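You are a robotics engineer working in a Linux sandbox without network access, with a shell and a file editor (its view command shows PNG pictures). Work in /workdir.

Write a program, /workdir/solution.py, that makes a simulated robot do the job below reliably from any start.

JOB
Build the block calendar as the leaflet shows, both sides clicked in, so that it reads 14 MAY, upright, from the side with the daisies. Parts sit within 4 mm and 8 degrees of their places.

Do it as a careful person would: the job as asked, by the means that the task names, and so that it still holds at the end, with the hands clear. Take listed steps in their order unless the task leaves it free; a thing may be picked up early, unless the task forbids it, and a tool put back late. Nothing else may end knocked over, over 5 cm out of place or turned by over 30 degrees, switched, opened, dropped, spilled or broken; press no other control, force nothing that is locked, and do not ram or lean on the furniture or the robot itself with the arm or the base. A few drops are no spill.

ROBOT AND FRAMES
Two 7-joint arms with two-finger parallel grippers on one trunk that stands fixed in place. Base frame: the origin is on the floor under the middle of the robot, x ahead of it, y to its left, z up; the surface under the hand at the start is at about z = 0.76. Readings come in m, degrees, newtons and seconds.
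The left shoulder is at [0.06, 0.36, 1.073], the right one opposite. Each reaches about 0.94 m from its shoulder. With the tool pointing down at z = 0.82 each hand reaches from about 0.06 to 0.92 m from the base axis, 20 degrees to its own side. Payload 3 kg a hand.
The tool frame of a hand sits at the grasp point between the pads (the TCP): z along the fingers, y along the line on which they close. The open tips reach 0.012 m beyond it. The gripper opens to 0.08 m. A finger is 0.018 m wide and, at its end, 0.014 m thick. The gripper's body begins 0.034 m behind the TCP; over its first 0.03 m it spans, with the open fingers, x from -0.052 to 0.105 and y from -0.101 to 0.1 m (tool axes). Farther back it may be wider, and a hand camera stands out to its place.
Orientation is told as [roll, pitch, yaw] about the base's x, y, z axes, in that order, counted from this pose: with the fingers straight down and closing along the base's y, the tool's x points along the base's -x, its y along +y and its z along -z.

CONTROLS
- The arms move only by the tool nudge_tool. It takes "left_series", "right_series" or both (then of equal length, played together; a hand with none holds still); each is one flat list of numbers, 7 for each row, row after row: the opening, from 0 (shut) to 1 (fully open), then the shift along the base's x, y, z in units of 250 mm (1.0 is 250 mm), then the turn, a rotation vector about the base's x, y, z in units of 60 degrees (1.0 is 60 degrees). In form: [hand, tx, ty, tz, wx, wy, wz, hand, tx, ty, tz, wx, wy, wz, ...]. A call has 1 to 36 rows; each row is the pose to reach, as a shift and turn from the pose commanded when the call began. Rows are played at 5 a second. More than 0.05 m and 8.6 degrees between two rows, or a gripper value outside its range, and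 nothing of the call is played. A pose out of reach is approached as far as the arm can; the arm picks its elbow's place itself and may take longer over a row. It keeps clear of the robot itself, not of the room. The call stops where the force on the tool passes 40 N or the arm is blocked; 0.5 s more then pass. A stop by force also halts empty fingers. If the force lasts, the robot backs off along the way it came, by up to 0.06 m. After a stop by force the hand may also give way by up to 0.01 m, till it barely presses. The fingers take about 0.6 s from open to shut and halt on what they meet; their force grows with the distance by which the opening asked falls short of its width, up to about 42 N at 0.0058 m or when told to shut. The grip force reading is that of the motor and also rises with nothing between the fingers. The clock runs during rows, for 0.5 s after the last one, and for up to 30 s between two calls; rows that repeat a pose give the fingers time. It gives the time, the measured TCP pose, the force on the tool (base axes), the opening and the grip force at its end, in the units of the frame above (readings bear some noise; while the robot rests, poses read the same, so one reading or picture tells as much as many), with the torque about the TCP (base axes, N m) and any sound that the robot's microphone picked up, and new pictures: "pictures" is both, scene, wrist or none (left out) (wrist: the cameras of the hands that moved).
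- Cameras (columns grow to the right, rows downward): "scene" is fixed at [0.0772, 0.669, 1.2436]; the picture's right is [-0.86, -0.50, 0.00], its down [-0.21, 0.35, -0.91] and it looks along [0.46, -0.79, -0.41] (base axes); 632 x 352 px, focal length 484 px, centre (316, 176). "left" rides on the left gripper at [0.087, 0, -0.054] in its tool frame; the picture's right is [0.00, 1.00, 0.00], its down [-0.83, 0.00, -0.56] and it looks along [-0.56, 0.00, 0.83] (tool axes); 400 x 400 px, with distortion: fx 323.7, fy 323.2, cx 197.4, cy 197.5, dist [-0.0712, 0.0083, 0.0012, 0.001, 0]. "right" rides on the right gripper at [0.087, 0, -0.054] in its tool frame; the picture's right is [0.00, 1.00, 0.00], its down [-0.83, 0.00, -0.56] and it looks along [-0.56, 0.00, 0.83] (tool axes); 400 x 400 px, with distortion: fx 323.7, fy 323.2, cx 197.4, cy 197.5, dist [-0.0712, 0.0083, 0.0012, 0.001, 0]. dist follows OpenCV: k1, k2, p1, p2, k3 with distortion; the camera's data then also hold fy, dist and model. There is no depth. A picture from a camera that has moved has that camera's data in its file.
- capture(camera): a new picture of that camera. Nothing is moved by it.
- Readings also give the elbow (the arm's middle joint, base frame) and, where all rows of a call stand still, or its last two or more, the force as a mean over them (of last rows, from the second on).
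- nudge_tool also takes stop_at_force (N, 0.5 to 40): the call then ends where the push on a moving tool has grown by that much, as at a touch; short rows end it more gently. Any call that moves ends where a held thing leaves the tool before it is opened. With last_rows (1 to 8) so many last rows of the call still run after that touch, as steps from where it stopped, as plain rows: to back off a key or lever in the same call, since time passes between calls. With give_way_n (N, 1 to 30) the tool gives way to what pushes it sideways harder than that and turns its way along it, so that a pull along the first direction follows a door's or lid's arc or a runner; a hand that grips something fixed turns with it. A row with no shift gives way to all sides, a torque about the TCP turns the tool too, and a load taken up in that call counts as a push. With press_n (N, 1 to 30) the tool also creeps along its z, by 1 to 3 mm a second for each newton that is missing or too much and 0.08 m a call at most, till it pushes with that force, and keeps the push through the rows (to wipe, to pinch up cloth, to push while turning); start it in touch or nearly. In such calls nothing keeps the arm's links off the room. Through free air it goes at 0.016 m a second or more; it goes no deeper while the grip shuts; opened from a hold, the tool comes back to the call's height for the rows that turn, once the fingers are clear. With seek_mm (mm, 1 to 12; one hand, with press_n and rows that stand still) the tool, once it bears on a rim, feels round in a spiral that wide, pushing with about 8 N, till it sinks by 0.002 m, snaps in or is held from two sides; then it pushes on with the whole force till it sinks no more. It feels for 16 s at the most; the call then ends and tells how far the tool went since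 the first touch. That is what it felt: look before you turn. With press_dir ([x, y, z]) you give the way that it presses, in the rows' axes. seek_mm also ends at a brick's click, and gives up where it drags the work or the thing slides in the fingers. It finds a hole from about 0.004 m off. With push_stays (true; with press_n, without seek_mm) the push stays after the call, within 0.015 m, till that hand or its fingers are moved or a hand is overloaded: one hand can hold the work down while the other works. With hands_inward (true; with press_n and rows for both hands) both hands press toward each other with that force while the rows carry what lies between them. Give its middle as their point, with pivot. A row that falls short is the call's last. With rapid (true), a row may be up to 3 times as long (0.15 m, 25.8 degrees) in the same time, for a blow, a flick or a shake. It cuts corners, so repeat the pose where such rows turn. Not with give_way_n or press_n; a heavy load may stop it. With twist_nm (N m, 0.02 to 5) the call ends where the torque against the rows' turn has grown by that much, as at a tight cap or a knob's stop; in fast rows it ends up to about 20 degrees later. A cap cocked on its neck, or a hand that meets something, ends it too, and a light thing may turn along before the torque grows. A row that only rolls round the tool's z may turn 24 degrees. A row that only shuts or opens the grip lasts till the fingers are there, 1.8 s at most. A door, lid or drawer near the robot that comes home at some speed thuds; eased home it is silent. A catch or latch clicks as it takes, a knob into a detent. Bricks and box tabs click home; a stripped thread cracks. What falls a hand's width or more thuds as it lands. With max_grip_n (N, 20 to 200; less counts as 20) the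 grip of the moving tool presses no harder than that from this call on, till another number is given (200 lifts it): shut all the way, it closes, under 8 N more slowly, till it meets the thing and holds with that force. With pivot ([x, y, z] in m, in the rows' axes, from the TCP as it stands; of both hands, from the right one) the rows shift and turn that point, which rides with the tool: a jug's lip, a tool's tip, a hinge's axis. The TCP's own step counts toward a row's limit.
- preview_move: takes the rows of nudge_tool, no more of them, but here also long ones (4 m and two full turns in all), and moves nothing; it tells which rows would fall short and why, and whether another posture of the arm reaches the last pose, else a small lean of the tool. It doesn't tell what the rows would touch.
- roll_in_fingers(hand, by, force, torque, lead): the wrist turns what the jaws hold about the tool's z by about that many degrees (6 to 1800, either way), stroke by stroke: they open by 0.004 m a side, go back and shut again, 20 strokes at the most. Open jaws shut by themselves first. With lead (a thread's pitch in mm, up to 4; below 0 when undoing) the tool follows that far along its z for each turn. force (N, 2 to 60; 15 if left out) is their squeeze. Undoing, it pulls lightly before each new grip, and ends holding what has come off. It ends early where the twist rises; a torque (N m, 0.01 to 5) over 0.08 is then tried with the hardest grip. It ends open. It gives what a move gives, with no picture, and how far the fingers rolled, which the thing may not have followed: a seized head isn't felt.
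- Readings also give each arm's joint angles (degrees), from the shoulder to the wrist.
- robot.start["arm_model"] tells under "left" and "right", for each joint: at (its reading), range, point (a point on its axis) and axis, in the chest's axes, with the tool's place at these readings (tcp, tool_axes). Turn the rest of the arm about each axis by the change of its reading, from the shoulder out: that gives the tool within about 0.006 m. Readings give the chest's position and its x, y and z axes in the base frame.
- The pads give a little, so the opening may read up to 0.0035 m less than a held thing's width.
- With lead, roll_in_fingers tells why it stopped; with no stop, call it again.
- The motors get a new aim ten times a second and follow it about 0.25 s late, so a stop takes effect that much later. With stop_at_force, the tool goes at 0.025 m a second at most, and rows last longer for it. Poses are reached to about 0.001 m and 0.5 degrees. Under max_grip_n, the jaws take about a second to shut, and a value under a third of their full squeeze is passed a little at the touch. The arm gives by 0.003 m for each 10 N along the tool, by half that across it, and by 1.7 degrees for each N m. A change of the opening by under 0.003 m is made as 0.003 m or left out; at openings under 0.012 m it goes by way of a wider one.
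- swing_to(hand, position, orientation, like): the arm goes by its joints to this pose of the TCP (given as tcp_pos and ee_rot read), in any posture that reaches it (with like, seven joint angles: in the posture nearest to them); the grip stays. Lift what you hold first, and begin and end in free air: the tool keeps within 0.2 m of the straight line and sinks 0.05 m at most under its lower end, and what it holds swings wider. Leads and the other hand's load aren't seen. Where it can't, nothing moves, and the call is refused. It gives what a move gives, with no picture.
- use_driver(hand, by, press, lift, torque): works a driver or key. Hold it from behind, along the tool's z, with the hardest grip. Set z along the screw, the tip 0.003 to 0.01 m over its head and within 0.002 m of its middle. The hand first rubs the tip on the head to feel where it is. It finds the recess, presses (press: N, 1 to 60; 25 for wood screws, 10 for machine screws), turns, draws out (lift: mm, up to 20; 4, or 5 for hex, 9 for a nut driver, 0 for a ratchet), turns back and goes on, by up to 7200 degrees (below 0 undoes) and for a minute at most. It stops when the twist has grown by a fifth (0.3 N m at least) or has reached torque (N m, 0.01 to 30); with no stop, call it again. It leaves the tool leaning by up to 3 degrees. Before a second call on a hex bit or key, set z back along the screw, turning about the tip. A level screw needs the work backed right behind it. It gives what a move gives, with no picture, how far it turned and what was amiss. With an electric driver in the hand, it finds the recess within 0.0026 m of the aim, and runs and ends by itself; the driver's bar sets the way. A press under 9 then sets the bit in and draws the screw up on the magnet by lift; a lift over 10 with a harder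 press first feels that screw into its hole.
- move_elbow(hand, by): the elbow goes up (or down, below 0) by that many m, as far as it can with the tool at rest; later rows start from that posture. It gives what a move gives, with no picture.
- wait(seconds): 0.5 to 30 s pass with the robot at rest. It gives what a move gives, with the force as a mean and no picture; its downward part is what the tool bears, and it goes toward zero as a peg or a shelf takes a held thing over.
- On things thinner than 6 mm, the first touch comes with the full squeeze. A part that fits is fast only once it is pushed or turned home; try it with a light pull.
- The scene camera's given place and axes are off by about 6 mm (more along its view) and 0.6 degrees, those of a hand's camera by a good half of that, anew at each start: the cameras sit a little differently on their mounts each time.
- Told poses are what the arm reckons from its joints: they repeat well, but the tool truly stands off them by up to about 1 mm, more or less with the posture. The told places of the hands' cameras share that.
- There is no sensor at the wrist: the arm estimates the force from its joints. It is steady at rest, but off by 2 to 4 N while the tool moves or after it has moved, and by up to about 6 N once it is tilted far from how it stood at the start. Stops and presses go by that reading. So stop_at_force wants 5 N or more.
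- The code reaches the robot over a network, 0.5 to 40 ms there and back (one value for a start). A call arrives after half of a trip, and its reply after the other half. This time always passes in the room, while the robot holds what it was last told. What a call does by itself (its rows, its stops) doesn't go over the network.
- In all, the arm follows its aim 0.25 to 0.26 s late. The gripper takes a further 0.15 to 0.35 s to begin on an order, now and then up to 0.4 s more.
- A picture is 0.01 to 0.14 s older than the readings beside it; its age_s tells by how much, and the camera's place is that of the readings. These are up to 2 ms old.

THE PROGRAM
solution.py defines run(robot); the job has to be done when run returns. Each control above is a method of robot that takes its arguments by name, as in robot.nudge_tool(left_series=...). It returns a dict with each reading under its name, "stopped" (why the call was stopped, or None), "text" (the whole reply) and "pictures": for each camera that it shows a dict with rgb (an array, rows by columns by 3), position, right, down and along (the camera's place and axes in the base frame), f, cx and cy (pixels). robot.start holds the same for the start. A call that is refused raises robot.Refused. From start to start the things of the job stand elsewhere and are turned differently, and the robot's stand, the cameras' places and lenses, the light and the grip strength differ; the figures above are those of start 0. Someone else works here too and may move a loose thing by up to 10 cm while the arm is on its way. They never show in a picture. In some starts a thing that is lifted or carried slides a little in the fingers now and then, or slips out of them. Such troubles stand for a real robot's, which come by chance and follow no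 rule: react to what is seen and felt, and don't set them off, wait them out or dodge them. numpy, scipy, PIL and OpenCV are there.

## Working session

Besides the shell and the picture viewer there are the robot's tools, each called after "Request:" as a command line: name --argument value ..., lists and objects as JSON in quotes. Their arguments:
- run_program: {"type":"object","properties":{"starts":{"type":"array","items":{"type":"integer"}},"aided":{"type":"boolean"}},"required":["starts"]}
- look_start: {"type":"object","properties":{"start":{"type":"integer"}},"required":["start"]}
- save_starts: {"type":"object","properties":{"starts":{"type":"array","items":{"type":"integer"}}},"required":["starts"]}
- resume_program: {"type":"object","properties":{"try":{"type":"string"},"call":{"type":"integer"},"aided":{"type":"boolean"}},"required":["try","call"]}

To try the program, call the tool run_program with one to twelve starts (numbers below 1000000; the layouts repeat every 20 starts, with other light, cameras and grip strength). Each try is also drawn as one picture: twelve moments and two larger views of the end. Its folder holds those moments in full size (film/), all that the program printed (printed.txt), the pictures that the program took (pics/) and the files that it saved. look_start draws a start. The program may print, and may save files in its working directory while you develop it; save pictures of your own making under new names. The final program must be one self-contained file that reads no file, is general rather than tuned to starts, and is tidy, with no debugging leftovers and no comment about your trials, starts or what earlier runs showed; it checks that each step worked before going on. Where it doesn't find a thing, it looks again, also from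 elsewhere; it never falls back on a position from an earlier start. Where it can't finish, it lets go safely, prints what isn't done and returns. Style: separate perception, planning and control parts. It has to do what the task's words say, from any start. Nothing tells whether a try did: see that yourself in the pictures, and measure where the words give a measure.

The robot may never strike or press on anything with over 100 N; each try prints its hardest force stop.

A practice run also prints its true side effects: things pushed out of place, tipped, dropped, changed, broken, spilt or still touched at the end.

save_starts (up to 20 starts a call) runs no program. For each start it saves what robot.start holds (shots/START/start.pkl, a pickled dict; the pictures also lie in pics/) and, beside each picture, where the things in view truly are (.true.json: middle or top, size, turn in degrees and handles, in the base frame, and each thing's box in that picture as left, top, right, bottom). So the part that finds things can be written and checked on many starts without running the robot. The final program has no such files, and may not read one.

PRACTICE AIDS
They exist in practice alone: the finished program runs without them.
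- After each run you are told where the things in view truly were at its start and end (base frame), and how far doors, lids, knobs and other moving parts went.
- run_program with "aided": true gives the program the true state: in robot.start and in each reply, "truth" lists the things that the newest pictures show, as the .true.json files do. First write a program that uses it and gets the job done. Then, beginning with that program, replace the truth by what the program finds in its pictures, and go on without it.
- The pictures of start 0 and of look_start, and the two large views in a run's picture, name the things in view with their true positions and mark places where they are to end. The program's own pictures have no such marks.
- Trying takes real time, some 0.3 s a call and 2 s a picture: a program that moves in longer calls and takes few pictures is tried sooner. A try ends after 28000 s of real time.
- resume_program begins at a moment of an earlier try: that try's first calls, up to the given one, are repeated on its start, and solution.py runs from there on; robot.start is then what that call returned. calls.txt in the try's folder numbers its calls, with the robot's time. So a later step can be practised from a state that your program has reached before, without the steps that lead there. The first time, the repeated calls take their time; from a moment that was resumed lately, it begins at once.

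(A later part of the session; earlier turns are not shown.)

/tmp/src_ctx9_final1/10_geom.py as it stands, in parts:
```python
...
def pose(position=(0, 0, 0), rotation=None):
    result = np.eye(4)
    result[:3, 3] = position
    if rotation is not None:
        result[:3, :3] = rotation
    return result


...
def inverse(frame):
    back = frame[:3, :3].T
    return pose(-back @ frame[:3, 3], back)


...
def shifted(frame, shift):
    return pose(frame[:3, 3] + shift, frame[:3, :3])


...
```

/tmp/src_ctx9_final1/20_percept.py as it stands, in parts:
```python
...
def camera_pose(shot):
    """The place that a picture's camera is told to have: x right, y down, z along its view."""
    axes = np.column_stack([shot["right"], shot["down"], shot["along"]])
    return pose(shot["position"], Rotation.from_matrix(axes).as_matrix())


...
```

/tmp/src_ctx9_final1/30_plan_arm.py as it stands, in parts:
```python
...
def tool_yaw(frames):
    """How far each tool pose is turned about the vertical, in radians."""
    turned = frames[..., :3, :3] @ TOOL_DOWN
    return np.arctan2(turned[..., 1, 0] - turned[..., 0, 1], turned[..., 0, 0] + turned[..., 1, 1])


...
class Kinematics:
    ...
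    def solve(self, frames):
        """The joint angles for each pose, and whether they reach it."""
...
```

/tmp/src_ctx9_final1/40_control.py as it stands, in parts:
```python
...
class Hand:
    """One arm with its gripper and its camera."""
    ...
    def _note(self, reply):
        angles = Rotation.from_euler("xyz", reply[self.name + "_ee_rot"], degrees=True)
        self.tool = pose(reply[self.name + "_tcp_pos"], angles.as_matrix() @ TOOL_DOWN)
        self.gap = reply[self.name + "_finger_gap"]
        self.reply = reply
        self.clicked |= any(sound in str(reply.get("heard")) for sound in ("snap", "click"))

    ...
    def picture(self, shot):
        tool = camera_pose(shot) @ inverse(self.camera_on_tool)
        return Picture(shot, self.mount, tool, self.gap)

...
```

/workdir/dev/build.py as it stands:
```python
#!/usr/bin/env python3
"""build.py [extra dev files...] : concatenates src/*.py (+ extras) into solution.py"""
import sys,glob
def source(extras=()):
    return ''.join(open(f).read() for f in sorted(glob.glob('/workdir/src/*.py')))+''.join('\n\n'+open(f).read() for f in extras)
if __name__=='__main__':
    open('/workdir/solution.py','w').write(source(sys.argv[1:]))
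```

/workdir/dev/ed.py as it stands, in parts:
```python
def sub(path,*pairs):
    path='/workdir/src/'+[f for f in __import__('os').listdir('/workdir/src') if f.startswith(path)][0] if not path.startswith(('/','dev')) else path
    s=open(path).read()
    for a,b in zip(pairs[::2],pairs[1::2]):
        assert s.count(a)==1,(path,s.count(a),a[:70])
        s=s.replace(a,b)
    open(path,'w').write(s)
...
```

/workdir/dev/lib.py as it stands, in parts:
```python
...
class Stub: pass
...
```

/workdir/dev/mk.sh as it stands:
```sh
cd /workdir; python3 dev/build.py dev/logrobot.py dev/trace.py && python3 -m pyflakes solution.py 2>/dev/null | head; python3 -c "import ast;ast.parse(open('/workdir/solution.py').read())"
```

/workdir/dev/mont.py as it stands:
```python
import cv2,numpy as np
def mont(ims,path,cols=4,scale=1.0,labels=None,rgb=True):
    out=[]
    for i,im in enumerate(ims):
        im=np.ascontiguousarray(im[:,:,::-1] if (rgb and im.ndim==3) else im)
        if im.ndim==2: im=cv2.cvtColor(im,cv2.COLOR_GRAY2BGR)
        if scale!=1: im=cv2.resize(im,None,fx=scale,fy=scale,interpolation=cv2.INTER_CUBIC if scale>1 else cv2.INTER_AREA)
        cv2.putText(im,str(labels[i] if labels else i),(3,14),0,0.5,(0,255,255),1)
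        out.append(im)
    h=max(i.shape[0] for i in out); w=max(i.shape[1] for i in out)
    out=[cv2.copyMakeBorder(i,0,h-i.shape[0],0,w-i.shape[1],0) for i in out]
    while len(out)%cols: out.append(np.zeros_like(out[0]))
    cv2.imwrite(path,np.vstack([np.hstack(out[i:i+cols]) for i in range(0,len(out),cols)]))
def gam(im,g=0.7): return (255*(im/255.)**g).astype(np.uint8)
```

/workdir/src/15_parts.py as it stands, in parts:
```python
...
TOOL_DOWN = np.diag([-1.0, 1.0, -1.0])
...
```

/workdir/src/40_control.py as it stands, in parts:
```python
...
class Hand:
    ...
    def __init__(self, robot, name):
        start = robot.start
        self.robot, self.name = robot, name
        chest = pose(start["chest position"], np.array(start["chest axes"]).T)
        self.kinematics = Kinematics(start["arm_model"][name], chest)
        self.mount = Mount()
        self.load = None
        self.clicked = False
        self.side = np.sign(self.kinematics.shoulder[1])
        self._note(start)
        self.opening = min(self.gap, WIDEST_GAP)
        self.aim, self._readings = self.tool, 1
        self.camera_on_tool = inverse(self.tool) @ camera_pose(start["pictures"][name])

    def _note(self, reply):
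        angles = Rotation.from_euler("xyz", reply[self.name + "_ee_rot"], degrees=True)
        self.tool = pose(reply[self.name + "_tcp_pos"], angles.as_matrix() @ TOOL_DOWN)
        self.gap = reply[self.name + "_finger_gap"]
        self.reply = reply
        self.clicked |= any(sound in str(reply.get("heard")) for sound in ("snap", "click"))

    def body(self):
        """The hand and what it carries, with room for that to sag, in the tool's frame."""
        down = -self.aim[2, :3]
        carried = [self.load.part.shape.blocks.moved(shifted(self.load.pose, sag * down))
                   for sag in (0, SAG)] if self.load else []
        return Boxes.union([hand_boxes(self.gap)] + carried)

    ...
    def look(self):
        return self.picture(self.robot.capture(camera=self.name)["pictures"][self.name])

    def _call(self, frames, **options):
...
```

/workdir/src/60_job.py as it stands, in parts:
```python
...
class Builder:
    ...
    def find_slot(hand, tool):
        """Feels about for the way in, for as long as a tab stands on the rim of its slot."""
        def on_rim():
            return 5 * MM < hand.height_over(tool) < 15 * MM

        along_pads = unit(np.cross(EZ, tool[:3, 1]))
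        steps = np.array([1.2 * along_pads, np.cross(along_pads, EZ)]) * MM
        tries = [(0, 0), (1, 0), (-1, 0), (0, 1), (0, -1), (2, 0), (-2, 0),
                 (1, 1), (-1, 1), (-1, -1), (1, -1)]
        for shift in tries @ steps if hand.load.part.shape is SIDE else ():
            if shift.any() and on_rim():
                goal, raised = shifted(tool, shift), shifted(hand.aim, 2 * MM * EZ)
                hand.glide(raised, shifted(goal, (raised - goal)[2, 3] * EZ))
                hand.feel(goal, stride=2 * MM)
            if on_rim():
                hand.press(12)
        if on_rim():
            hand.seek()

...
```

View /workdir/dev/m.png

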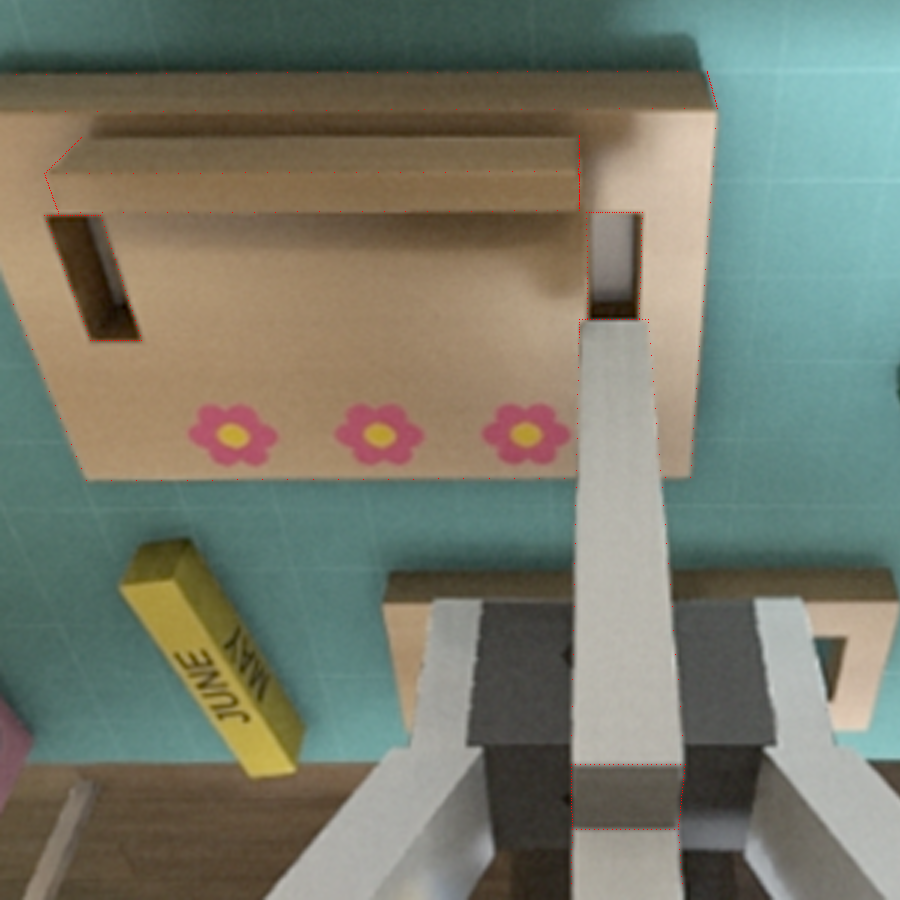

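```bash
cd /workdir; cat > /tmp/a.py <<'E'
import sys; sys.path.insert(0,'dev')
from lib import *
import pickle
def calls_of(run):
    f=open(run+'/log.pkl','rb'); start=pickle.load(f); calls=[]
    try:
        while True: calls.append(pickle.load(f))
    except (EOFError,pickle.UnpicklingError): pass
    return start,calls
for run in sorted(glob.glob('runs/049_*'))+sorted(glob.glob('runs/044_*')):
    st,calls=calls_of(run); r=Stub(); r.start=st; H={h:Hand(r,h) for h in('left','right')}
    rows={h:[] for h in H}
    for name,n,k,rep in calls:
        if not isinstance(rep,dict): continue
        if 'left_tcp_pos' in rep:
            for h in H.values(): h._note(rep)
        if name=='capture':
            h=H[k['camera']]; t=camera_pose(rep['pictures'][h.name])@inverse(h.camera_on_tool)
            rows[h.name].append([n,np.degrees(tool_yaw(h.tool)),*(t-h.tool)[:3,3]*1000])
    out=run[5:]
    for h in H:
        a=np.array(rows[h]); y=np.radians(a[:,1]); d=a[:,2]+1j*a[:,3]
        A=np.c_[np.ones(len(a)),np.exp(1j*y)]; c=np.linalg.lstsq(A,d,rcond=None)[0]
        out+=' | %s world %5.2f %5.2f tool %5.2f %5.2f res %.2f max %.1f z %.1f %.1f'%(h[0],c[0].real,c[0].imag,c[1].real,c[1].imag,np.abs(d-A@c).std(),np.abs(d).max(),a[:,4].min(),a[:,4].max())
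    print(out)
    if '139' in run:
        print(np.round(np.array(rows['left'])[:30],1)); print(inverse(H['left'].camera_on_tool)[:3,3], H['left'].camera_on_tool[:3,3], H['right'].camera_on_tool[:3,3])
E
python3 /tmp/a.py
```

```text
049_start130 | l world -0.33  1.07 tool  0.31 -1.13 res 0.09 max 2.4 z -0.7 0.3 | r world -0.18  1.38 tool  0.40 -1.51 res 0.11 max 3.1 z -0.9 0.3
049_start131 | l world  0.28  0.72 tool -0.40 -0.66 res 0.09 max 1.7 z -0.4 0.4 | r world  0.67  0.88 tool -0.37 -0.77 res 0.09 max 2.3 z -0.5 0.3
049_start132 | l world  0.50  0.81 tool -0.67 -0.65 res 0.14 max 2.1 z -0.3 0.7 | r world  0.89  0.80 tool -0.81 -0.76 res 0.13 max 2.6 z -0.4 0.7
049_start133 | l world  0.88 -0.10 tool -0.93  0.13 res 0.12 max 2.2 z -0.6 0.8 | r world  1.07 -0.42 tool -0.96  0.45 res 0.12 max 2.6 z -0.8 0.9
049_start134 | l world  0.95 -0.23 tool -0.79  0.34 res 0.13 max 2.0 z -0.4 0.7 | r world  1.07 -0.65 tool -1.04  0.65 res 0.12 max 2.8 z -0.6 0.8
049_start135 | l world -0.76  0.22 tool  0.68 -0.40 res 0.12 max 1.9 z -0.8 0.5 | r world -0.91  0.47 tool  1.08 -0.57 res 0.18 max 2.3 z -0.8 0.9
049_start136 | l world  0.93  0.10 tool -0.71 -0.02 res 0.09 max 1.9 z -0.9 0.2 | r world  1.20 -0.27 tool -0.91 -0.07 res 0.11 max 2.3 z -0.5 0.9
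049_start137 | l world -0.58  0.49 tool  0.55 -0.22 res 0.10 max 1.6 z -0.8 0.2 | r world -0.58  0.77 tool  0.38 -0.88 res 0.09 max 1.9 z -0.7 0.1
049_start138 | l world  0.52  0.65 tool -0.57 -0.54 res 0.10 max 1.7 z -0.4 0.6 | r world  0.79  0.58 tool -0.67 -0.61 res 0.10 max 1.9 z -0.7 0.5
049_start139 | l world  0.54  0.90 tool -0.34 -0.89 res 0.11 max 2.1 z -0.3 0.5 | r world  0.89  0.94 tool -1.11 -1.17 res 0.11 max 3.1 z -0.9 0.8
[[   2.     0.1    0.4    0.1   -0.1]
 [   7.     0.     0.1    0.1    0.1]
 [   9.    -0.     0.4   -0.1    0.1]
 [  11.    89.8    1.4    0.8    0.1]
 [  13.    34.4    1.     0.2    0.5]
 [  15.     0.1    0.1   -0.    -0.1]
 [  17.   -90.4   -0.3    1.     0.2]
 [  19.  -139.3   -0.1    1.7    0.1]
 [  21.   179.9    0.9    1.8   -0. ]
 [  23.   139.5    1.     1.4    0.5]
 [  53.     0.2    0.2   -0.1    0.1]
 [  65.     0.2    0.    -0.     0.2]
 [  67.    74.8    1.1    0.4   -0.1]
 [  70.   179.6    1.     1.8    0. ]
 [  78.   179.8    1.     1.8   -0. ]
 [ 115.  -179.8    0.9    1.8   -0.1]
 [ 117.  -177.7    0.7    1.6    0.2]
 [ 154.  -178.     0.8    1.8    0.2]
 [ 191.  -176.3    0.7    1.8    0.3]
 [ 193.  -179.5    0.9    1.7   -0.3]
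 [ 201.   180.     0.6    1.8    0.2]
 [ 203.   -90.4   -0.3    1.3    0.2]
 [ 211.   -84.3   -0.3    1.3    0. ]
 [ 248.   -84.3   -0.3    1.1    0.2]
 [ 285.   -85.4   -0.4    1.2    0.3]
 [ 322.   -85.7   -0.5    0.9    0.2]
 [ 359.   -86.4    0.1    1.5    0.1]
 [ 396.   -89.7   -0.4    1.2    0.1]
 [ 404.   -89.8   -0.2    0.9    0.3]
 [ 406.  -120.1   -0.2    1.6    0.2]]
[-0.001  0.041  0.092] [ 0.086  0.001 -0.053] [ 0.085  0.001 -0.053]
044_start80 | l world -0.97 -0.17 tool  0.84  0.21 res 0.11 max 2.1 z -0.8 0.4 | r world -1.30  0.10 tool  1.29 -0.08 res 0.10 max 2.7 z -1.1 0.4
044_start81 | l world -0.57 -0.61 tool  0.60  0.73 res 0.08 max 1.8 z -0.6 0.6 | r world -0.94 -0.60 tool  0.89  0.31 res 0.11 max 2.2 z -1.0 0.3
044_start82 | l world  0.81 -0.46 tool -0.88  0.64 res 0.10 max 2.2 z -0.6 0.6 | r world  0.90 -0.84 tool -0.91  0.85 res 0.11 max 3.0 z -0.3 0.9
044_start83 | l world  0.82  0.04 tool -0.83  0.07 res 0.11 max 1.8 z -0.4 0.7 | r world  1.13 -0.18 tool -0.95 -0.08 res 0.09 max 2.4 z -0.9 0.4
044_start84 | l world  0.22 -0.66 tool -0.14  0.69 res 0.11 max 1.6 z -0.2 0.5 | r world  0.00 -1.01 tool  0.08  0.93 res 0.13 max 2.2 z -0.1 0.4
044_start85 | l world -0.77 -0.87 tool  0.90  1.16 res 0.10 max 2.7 z -0.8 0.5 | r world -1.15 -0.89 tool  1.05  1.02 res 0.08 max 3.0 z -0.7 0.2
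044_start86 | l world -0.62 -0.32 tool  0.43  0.01 res 0.10 max 1.3 z -0.4 0.2 | r world -0.88 -0.24 tool  0.99  0.44 res 0.10 max 2.2 z -0.6 0.6
044_start87 | l world -0.37  0.58 tool -0.01 -0.44 res 0.09 max 1.2 z -0.5 0.3 | r world -0.26  0.90 tool  0.06 -0.85 res 0.09 max 1.9 z -0.5 0.3
044_start88 | l world -0.11 -0.84 tool  0.27  1.02 res 0.10 max 2.0 z -0.7 0.3 | r world -0.48 -1.07 tool  0.41  1.00 res 0.11 max 2.4 z -0.4 0.6
044_start89 | l world -0.63 -0.52 tool  0.59  0.25 res 0.10 max 1.5 z -0.2 0.6 | r world -0.83 -0.44 tool  0.72  0.45 res 0.09 max 1.9 z -0.6 0.6
044_start90 | l world -0.93  0.38 tool  0.76 -0.42 res 0.11 max 2.3 z -0.4 0.3 | r world -1.08  0.77 tool  1.22 -0.78 res 0.13 max 3.3 z -1.4 0.6
044_start91 | l world -0.00 -0.84 tool  0.44  0.79 res 0.11 max 1.8 z -0.3 0.6 | r world -0.28 -1.10 tool  0.34  1.18 res 0.10 max 2.5 z -0.4 0.5
```

```bash
cd /workdir; cat > /tmp/a.py <<'E'
import sys; sys.path.insert(0,'dev')
from lib import *
import pickle
def calls_of(run):
    f=open(run+'/log.pkl','rb'); start=pickle.load(f); calls=[]
    try:
        while True: calls.append(pickle.load(f))
    except (EOFError,pickle.UnpicklingError): pass
    return start,calls
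for run in sorted(glob.glob('runs/049_*'))+sorted(glob.glob('runs/044_*'))[:4]:
    st,calls=calls_of(run); r=Stub(); r.start=st; H={h:Hand(r,h) for h in('left','right')}
    rows={h:[(H[h].tool,camera_pose(st['pictures'][h]))] for h in H}
    for name,n,k,rep in calls:
        if not isinstance(rep,dict): continue
        if 'left_tcp_pos' in rep:
            for h in H.values(): h._note(rep)
        if name=='capture':
            h=H[k['camera']]; rows[h.name].append((h.tool,camera_pose(rep['pictures'][h.name])))
    for h in H:
        T=np.array([a for a,b in rows[h]]); C=np.array([b for a,b in rows[h]])
        A=np.concatenate([T[:,:3,:3],np.broadcast_to(np.eye(3),(len(T),3,3))],2).reshape(-1,6); y=(C-T)[:,:3,3].ravel()*1000
        c=np.linalg.lstsq(A,y,rcond=None)[0]; res=(y-A@c).reshape(-1,3)
        rv=np.degrees(Rotation.from_matrix(C[:,:3,:3]@H[h].camera_on_tool[:3,:3].T@T[:,:3,:3].swapaxes(1,2)).as_rotvec()).ravel()
        cr=np.linalg.lstsq(A,rv,rcond=None)[0]
        print(run[5:],h[0],'m',c[:3].round(2),'w',c[3:].round(2),'res',res.std(0).round(2),'start',res[0].round(1),'rot',cr.round(2),(rv-A@cr).std().round(2),'along',(np.mean(T[:,:3,:3].swapaxes(1,2)@C[:,:3,:3],0))[:,2].round(3))
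E
python3 /tmp/a.py
```

```text
049_start130 l m [ 86.6    0.02 -53.55] w [-0.29  1.04 -0.38] res [0.15 0.14 0.16] start [-0.  0.  0.] rot [ 0.02  0.03  0.06 -0.    0.01  0.04] 0.03 along [-0.562 -0.     0.827]
049_start130 r m [ 86.57  -0.02 -53.49] w [-0.13  1.38 -0.42] res [0.13 0.19 0.15] start [-0.2  0.1  0.1] rot [ 0.   -0.04 -0.01  0.02  0.02  0.01] 0.03 along [-0.563  0.     0.827]
049_start131 l m [ 86.61   0.06 -53.44] w [ 0.27  0.75 -0.18] res [0.13 0.17 0.13] start [ 0.1 -0.   0. ] rot [-0.01 -0.   -0.01 -0.01 -0.02  0.03] 0.03 along [-0.562  0.     0.827]
049_start131 r m [ 86.59   0.01 -53.62] w [ 0.66  0.9  -0.4 ] res [0.15 0.12 0.13] start [-0.3 -0.1  0.2] rot [-0.03  0.01  0.04 -0.02 -0.01  0.04] 0.03 along [-0.562  0.     0.827]
049_start132 l m [ 86.58   0.02 -53.65] w [ 0.57  0.82 -0.47] res [0.18 0.17 0.17] start [ 0.2 -0.1 -0.2] rot [-0.02 -0.01  0.02 -0.02  0.03  0.02] 0.03 along [-0.562 -0.     0.827]
049_start132 r m [ 86.61   0.03 -53.57] w [ 1.01  0.85 -0.42] res [0.12 0.16 0.16] start [-0.1 -0.1 -0.1] rot [-0.   -0.02 -0.03 -0.02  0.03 -0.  ] 0.03 along [-0.562  0.     0.827]
049_start133 l m [ 86.61  -0.   -53.52] w [ 0.95 -0.09 -0.29] res [0.17 0.17 0.17] start [ 0.1 -0.  -0. ] rot [-0.04  0.02  0.04 -0.02 -0.01  0.04] 0.03 along [-0.562  0.     0.827]
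049_start133 r m [ 86.6   -0.   -53.54] w [ 1.15 -0.42 -0.35] res [0.15 0.17 0.19] start [-0.2  0.   0. ] rot [-0.01  0.02  0.02 -0.02 -0.01  0.05] 0.03 along [-0.562  0.     0.827]
049_start134 l m [ 86.64  -0.01 -53.42] w [ 0.94 -0.2  -0.21] res [0.14 0.18 0.17] start [-0.1 -0.1 -0. ] rot [-0.03  0.01 -0.1  -0.02  0.01 -0.1 ] 0.03 along [-0.562 -0.001  0.827]
049_start134 r m [ 86.59  -0.01 -53.36] w [ 1.11 -0.61 -0.22] res [0.17 0.17 0.15] start [ 0.1 -0.   0.1] rot [-0.05 -0.04 -0.06 -0.02  0.01 -0.08] 0.03 along [-0.562 -0.     0.827]
049_start135 l m [ 86.62   0.01 -53.63] w [-0.78  0.13 -0.36] res [0.16 0.17 0.16] start [0.1 0.1 0.1] rot [ 0.14 -0.02  0.01  0.09 -0.02 -0.01] 0.03 along [-0.562  0.     0.827]
049_start135 r m [ 86.59   0.   -53.53] w [-0.93  0.37 -0.32] res [0.17 0.16 0.13] start [-0.2  0.1 -0.1] rot [ 0.12  0.01 -0.01  0.1  -0.02 -0.01] 0.03 along [-0.563 -0.     0.826]
049_start136 l m [ 86.58  -0.01 -53.58] w [ 0.94  0.05 -0.35] res [0.13 0.16 0.15] start [-0.2 -0.   0.4] rot [ 0.02 -0.02  0.05  0.03  0.    0.07] 0.03 along [-0.562  0.001  0.827]
049_start136 r m [ 86.63   0.04 -53.35] w [ 1.23 -0.31 -0.2 ] res [0.18 0.16 0.18] start [-0.2  0.2  0. ] rot [ 0.05 -0.02  0.13  0.04 -0.    0.08] 0.03 along [-0.562  0.001  0.827]
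049_start137 l m [ 86.62   0.05 -53.51] w [-0.57  0.44 -0.25] res [0.15 0.18 0.16] start [-0.  -0.3  0.1] rot [0.08 0.   0.07 0.05 0.01 0.05] 0.03 along [-0.562  0.     0.827]
049_start137 r m [ 86.59  -0.03 -53.44] w [-0.57  0.71 -0.2 ] res [0.17 0.15 0.15] start [0.2 0.1 0.2] rot [0.06 0.01 0.03 0.05 0.   0.03] 0.03 along [-0.563  0.     0.827]
049_start138 l m [ 86.59  -0.   -53.57] w [ 0.45  0.62 -0.31] res [0.15 0.16 0.17] start [ 0.1 -0.2 -0. ] rot [ 0.02  0.06  0.1   0.03 -0.1   0.05] 0.03 along [-0.562  0.001  0.827]
049_start138 r m [ 86.61  -0.06 -53.46] w [ 0.71  0.58 -0.24] res [0.14 0.15 0.14] start [-0.1  0.1 -0. ] rot [ 0.    0.1   0.03  0.01 -0.1   0.07] 0.03 along [-0.563  0.     0.827]
049_start139 l m [ 86.6   -0.   -53.47] w [ 0.56  0.9  -0.26] res [0.16 0.14 0.16] start [-0.2  0.1 -0.1] rot [-0.06 -0.    0.04 -0.01  0.    0.08] 0.03 along [-0.562  0.001  0.827]
049_start139 r m [ 86.6   -0.01 -53.53] w [ 0.96  0.98 -0.4 ] res [0.16 0.14 0.15] start [ 0.2  0.1 -0. ] rot [-0.01 -0.01  0.1  -0.02 -0.01  0.08] 0.03 along [-0.562  0.001  0.827]
044_start80 l m [ 86.62   0.01 -53.55] w [-1.02 -0.21 -0.39] res [0.17 0.16 0.17] start [ 0.1 -0.   0. ] rot [ 0.04  0.01 -0.02  0.03 -0.06  0.  ] 0.03 along [-0.563  0.001  0.827]
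044_start80 r m [ 86.61  -0.04 -53.51] w [-1.37  0.07 -0.41] res [0.14 0.17 0.15] start [-0.  -0.1  0.2] rot [ 0.03  0.05  0.08  0.03 -0.07  0.04] 0.03 along [-0.563  0.     0.827]
044_start81 l m [ 85.87   0.03 -52.35] w [-0.63 -0.65 -0.26] res [0.14 0.12 0.16] start [ 0.  -0.  -0.1] rot [-0.01  0.02  0.04  0.02 -0.05  0.08] 0.03 along [-0.563  0.001  0.827]
044_start81 r m [ 86.69  -0.04 -54.04] w [-0.9  -0.6  -0.86] res [0.15 0.18 0.16] start [-0.1  0.2  0.1] rot [-0.02  0.09  0.1   0.01 -0.05  0.06] 0.03 along [-0.563  0.     0.827]
044_start82 l m [ 86.62   0.03 -53.43] w [ 0.83 -0.46 -0.25] res [0.12 0.15 0.15] start [ 0.1 -0.2 -0. ] rot [-0.02  0.04 -0.   -0.03 -0.02 -0.02] 0.03 along [-0.563 -0.     0.827]
044_start82 r m [ 86.59  -0.01 -53.62] w [ 0.97 -0.81 -0.46] res [0.14 0.15 0.12] start [ 0.   0.  -0.3] rot [-0.04  0.05 -0.06 -0.04 -0.02 -0.02] 0.03 along [-0.562 -0.     0.827]
044_start83 l m [ 86.6   -0.02 -53.42] w [ 0.85  0.13 -0.2 ] res [0.15 0.14 0.15] start [ 0.  -0.1 -0. ] rot [-0.02  0.    0.01 -0.07  0.    0.05] 0.03 along [-0.563  0.     0.827]
044_start83 r m [ 86.62   0.05 -53.54] w [ 1.18 -0.11 -0.37] res [0.16 0.13 0.17] start [-0.2  0.4  0.3] rot [-0.1  -0.01  0.   -0.06  0.02  0.06] 0.03 along [-0.562  0.001  0.827]
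```

```bash
cd /workdir; python3 - <<'E'
exec(open('dev/ed.py').read())
sub('40','''        self.side = np.sign(self.kinematics.shoulder[1])
        self._note(start)
''','''        self.side = np.sign(self.kinematics.shoulder[1])
        self._bias, self._information = np.zeros(3), np.diag([0.002] * 3 + [0.04] * 3)
        self._note(start)
''','''        self.camera_on_tool = inverse(self.tool) @ camera_pose(start["pictures"][name])
''','''        self.camera_on_tool = inverse(self.tool) @ camera_pose(start["pictures"][name])
        self._align(start["pictures"][name])
''','''        self.tool = pose(reply[self.name + "_tcp_pos"], angles.as_matrix() @ TOOL_DOWN)
''','''        self.tool = pose(reply[self.name + "_tcp_pos"] + self._bias, angles.as_matrix() @ TOOL_DOWN)
''','''    def body(self):
''','''    def _align(self, shot):
        """Makes the tool's readings agree with the camera's told place, by least squares.

        A misfit that turns with the wrist is the camera's place on the tool; the rest is a bias.
        """
        slopes = np.hstack([self.tool[:3, :3], np.eye(3)])
        misfit = (camera_pose(shot) - self.tool @ self.camera_on_tool)[:3, 3]
        self._information += slopes.T @ slopes
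        on_tool, bias = np.linalg.solve(self._information, slopes.T @ misfit).reshape(2, 3)
        self.camera_on_tool, self._bias = shifted(self.camera_on_tool, on_tool), self._bias + bias
        self.tool, self.aim = shifted(self.tool, bias), shifted(self.aim, bias)

    def body(self):
''','''        return self.picture(self.robot.capture(camera=self.name)["pictures"][self.name])
''','''        shot = self.robot.capture(camera=self.name)["pictures"][self.name]
        self._align(shot)
        return self.picture(shot)
''')
sub('60','''                 (1, 1), (-1, 1), (-1, -1), (1, -1)]''','''                 (1, 1), (-1, 1), (-1, -1), (1, -1), (0, 2), (0, -2)]''')
E
grep -n "^def shifted" -A6 src/10_geom.py; grep -n "^def pose" -A8 src/10_geom.py; awk 'length>100' src/*.py
cat > /tmp/a.py <<'E'
import sys; sys.path.insert(0,'dev')
from lib import *
import pickle
def calls_of(run):
    f=open(run+'/log.pkl','rb'); start=pickle.load(f); calls=[]
    try:
        while True: calls.append(pickle.load(f))
    except (EOFError,pickle.UnpicklingError): pass
    return start,calls
for run in sorted(glob.glob('runs/049_*'))+sorted(glob.glob('runs/044_*'))+sorted(glob.glob('runs/048_*')):
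    st,calls=calls_of(run); r=Stub(); r.start=st; H={h:Hand(r,h) for h in('left','right')}
    res={h:[] for h in H}; at={}
    for name,n,k,rep in calls:
        if not isinstance(rep,dict): continue
        for h in H.values():
            if h.name+'_series' in k or k.get('hand')==h.name and name=='swing_to': h._note(rep)
        if name=='capture':
            h=H[k['camera']]; s=rep['pictures'][h.name]
            if n>45: res[h.name].append(np.linalg.norm((camera_pose(s)-h.tool@h.camera_on_tool)[:3,3])*1000); at.setdefault(h.name,h.camera_on_tool[:3,3]*1000)
            h._align(s)
    print(run[5:],*['%s rms %.2f max %.2f m45 %s m %s'%(h[0],np.sqrt(np.mean(np.square(res[h]))),max(res[h]),at[h].round(1),(H[h].camera_on_tool[:3,3]*1000).round(1)) for h in H if res[h]])
E
python3 /tmp/a.py
```

```text
29:def shifted(frame, shift):
30-    return pose(frame[:3, 3] + shift, frame[:3, :3])
31-
32-
33-def about_face(frame):
34-    """The frame, given half a turn about the vertical."""
35-    return pose(frame[:3, 3], turn(EZ, 180) @ frame[:3, :3])
7:def pose(position=(0, 0, 0), rotation=None):
8-    result = np.eye(4)
9-    result[:3, 3] = position
10-    if rotation is not None:
11-        result[:3, :3] = rotation
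12-    return result
13-
14-
15-def turn(axis, degrees):
049_start130 l rms 0.31 max 0.57 m45 [ 86.6   0.  -53.8] m [ 86.6   0.  -53.5] r rms 0.30 max 0.48 m45 [ 86.7   0.1 -53.7] m [ 86.6  -0.  -53.5]
049_start131 l rms 0.27 max 0.42 m45 [ 86.6   0.1 -53.4] m [ 86.6   0.1 -53.4] r rms 0.24 max 0.44 m45 [ 86.6  -0.  -53.5] m [ 86.6   0.  -53.6]
049_start132 l rms 0.32 max 0.52 m45 [ 86.6   0.  -53.6] m [ 86.6   0.  -53.6] r rms 0.29 max 0.49 m45 [ 86.6   0.  -53.5] m [ 86.6   0.  -53.6]
049_start133 l rms 0.30 max 0.77 m45 [ 86.7   0.  -53.7] m [ 86.6  -0.  -53.5] r rms 0.30 max 1.02 m45 [ 86.7   0.  -53.5] m [ 86.6  -0.  -53.5]
049_start134 l rms 0.32 max 0.46 m45 [ 86.6  -0.  -53.2] m [ 86.6  -0.  -53.4] r rms 0.31 max 0.48 m45 [ 86.6   0.1 -53.4] m [ 86.6  -0.  -53.4]
049_start135 l rms 0.31 max 0.51 m45 [ 86.6   0.1 -53.6] m [ 86.6   0.  -53.6] r rms 0.28 max 0.61 m45 [ 86.6   0.1 -53.4] m [ 86.6   0.  -53.5]
049_start136 l rms 0.26 max 0.43 m45 [ 86.6  -0.1 -53.5] m [ 86.6  -0.  -53.6] r rms 0.33 max 0.58 m45 [ 86.6   0.  -53.6] m [ 86.6   0.  -53.4]
049_start137 l rms 0.30 max 0.52 m45 [ 86.6   0.  -53.4] m [ 86.6   0.  -53.5] r rms 0.28 max 0.46 m45 [ 86.6  -0.  -53.5] m [ 86.6  -0.  -53.4]
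049_start138 l rms 0.30 max 0.56 m45 [ 86.5   0.1 -53.3] m [ 86.6  -0.  -53.6] r rms 0.26 max 0.43 m45 [ 86.5  -0.1 -53.3] m [ 86.6  -0.1 -53.5]
049_start139 l rms 0.29 max 0.60 m45 [ 86.5   0.  -53.6] m [ 86.6  -0.  -53.5] r rms 0.28 max 0.44 m45 [ 86.6   0.  -53.8] m [ 86.6  -0.  -53.5]
044_start80 l rms 0.30 max 0.55 m45 [ 86.6   0.1 -53.5] m [ 86.6   0.  -53.5] r rms 0.29 max 0.59 m45 [ 86.6  -0.1 -53.5] m [ 86.6  -0.  -53.5]
044_start81 l rms 0.25 max 0.32 m45 [ 85.9   0.  -52.4] m [ 85.9   0.  -52.3] r rms 0.29 max 0.45 m45 [ 86.7   0.  -53.8] m [ 86.7  -0.  -54. ]
044_start82 l rms 0.24 max 0.37 m45 [ 86.6   0.  -53.4] m [ 86.6   0.  -53.4] r rms 0.25 max 0.53 m45 [ 86.6   0.  -53.7] m [ 86.6  -0.  -53.6]
044_start83 l rms 0.28 max 0.43 m45 [ 86.6  -0.  -53.3] m [ 86.6  -0.  -53.4] r rms 0.28 max 0.47 m45 [ 86.6   0.1 -53.3] m [ 86.6   0.1 -53.5]
044_start84 l rms 0.30 max 0.53 m45 [ 86.5  -0.1 -53.1] m [ 86.6  -0.1 -53.4] r rms 0.30 max 0.47 m45 [ 86.7  -0.  -53.6] m [ 86.7  -0.  -53.5]
044_start85 l rms 0.29 max 0.59 m45 [ 86.6   0.1 -53.5] m [ 86.6   0.  -53.6] r rms 0.27 max 0.50 m45 [ 86.6  -0.  -53.2] m [ 86.6  -0.  -53.4]
044_start86 l rms 0.28 max 0.44 m45 [ 86.6   0.1 -53.3] m [ 86.6   0.  -53.4] r rms 0.27 max 0.49 m45 [ 86.6   0.1 -53.6] m [ 86.6   0.  -53.5]
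044_start87 l rms 0.29 max 0.47 m45 [ 86.7   0.  -53.5] m [ 86.7   0.  -53.7] r rms 0.33 max 0.53 m45 [ 86.6  -0.1 -53.4] m [ 86.6   0.  -53.5]
044_start88 l rms 0.30 max 0.51 m45 [ 86.7  -0.  -53.7] m [ 86.6  -0.  -53.6] r rms 0.31 max 0.57 m45 [ 86.5  -0.  -53.4] m [ 86.6  -0.  -53.4]
044_start89 l rms 0.30 max 0.48 m45 [ 86.6   0.  -53.5] m [ 86.6  -0.  -53.4] r rms 0.29 max 0.44 m45 [ 86.6   0.1 -53.3] m [ 86.6   0.  -53.4]
044_start90 l rms 0.30 max 0.48 m45 [ 86.7  -0.  -53.3] m [ 86.6   0.  -53.6] r rms 0.33 max 0.69 m45 [ 86.8   0.  -53.3] m [ 86.8   0.  -53.4]
044_start91 l rms 0.29 max 0.53 m45 [ 86.6  -0.1 -53.4] m [ 86.6  -0.  -53.4] r rms 0.29 max 0.58 m45 [ 86.5  -0.  -53.4] m [ 86.6   0.  -53.5]
048_start120 l rms 0.27 max 0.65 m45 [ 86.6   0.  -53.4] m [ 86.6  -0.  -53.7] r rms 0.27 max 0.62 m45 [ 86.5   0.  -53.3] m [ 86.6  -0.  -53.5]
048_start121 l rms 0.29 max 0.65 m45 [ 86.6   0.1 -53.6] m [ 86.6   0.  -53.6] r rms 0.28 max 0.54 m45 [ 86.6   0.1 -54. ] m [ 86.6   0.  -53.6]
048_start122 l rms 0.29 max 0.48 m45 [ 86.6   0.  -53.6] m [ 86.6  -0.  -53.7] r rms 0.28 max 0.48 m45 [ 86.6  -0.  -53.5] m [ 86.6  -0.  -53.7]
048_start123 l rms 0.26 max 0.64 m45 [ 86.6   0.1 -53.5] m [ 86.6   0.  -53.5] r rms 0.31 max 0.59 m45 [ 86.5  -0.  -53.7] m [ 86.5   0.  -53.7]
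048_start124 l rms 0.28 max 0.46 m45 [ 86.6   0.  -53.4] m [ 86.6   0.  -53.5] r rms 0.33 max 0.56 m45 [ 86.7   0.  -53.6] m [ 86.7  -0.  -53.4]
048_start125 l rms 0.27 max 0.55 m45 [ 86.6   0.  -53.6] m [ 86.6   0.  -53.6] r rms 0.27 max 0.44 m45 [ 86.6   0.  -53.5] m [ 86.7   0.  -53.6]
048_start126 l rms 0.24 max 0.41 m45 [ 86.6  -0.1 -53.5] m [ 86.6  -0.  -53.6] r rms 0.28 max 0.61 m45 [ 86.7  -0.  -53.7] m [ 86.6  -0.  -53.6]
048_start127 l rms 0.30 max 0.53 m45 [ 86.6   0.  -53.4] m [ 86.6  -0.  -53.5] r rms 0.31 max 0.65 m45 [ 86.6   0.  -53.2] m [ 86.6   0.  -53.5]
048_start128 l rms 0.29 max 0.61 m45 [ 86.5  -0.  -53.4] m [ 86.5  -0.  -53.5] r rms 0.28 max 0.63 m45 [ 86.7   0.  -53.7] m [ 86.6  -0.  -53.6]
048_start129 l rms 0.26 max 0.51 m45 [ 86.7  -0.1 -53.5] m [ 86.6  -0.  -53.4] r rms 0.29 max 0.55 m45 [ 86.7  -0.  -53.5] m [ 86.6   0.  -53.5]
```

```bash
cd /workdir; cp -r src /tmp/src_ctx10_a; sh dev/mk.sh
```

```text
(no output)
```

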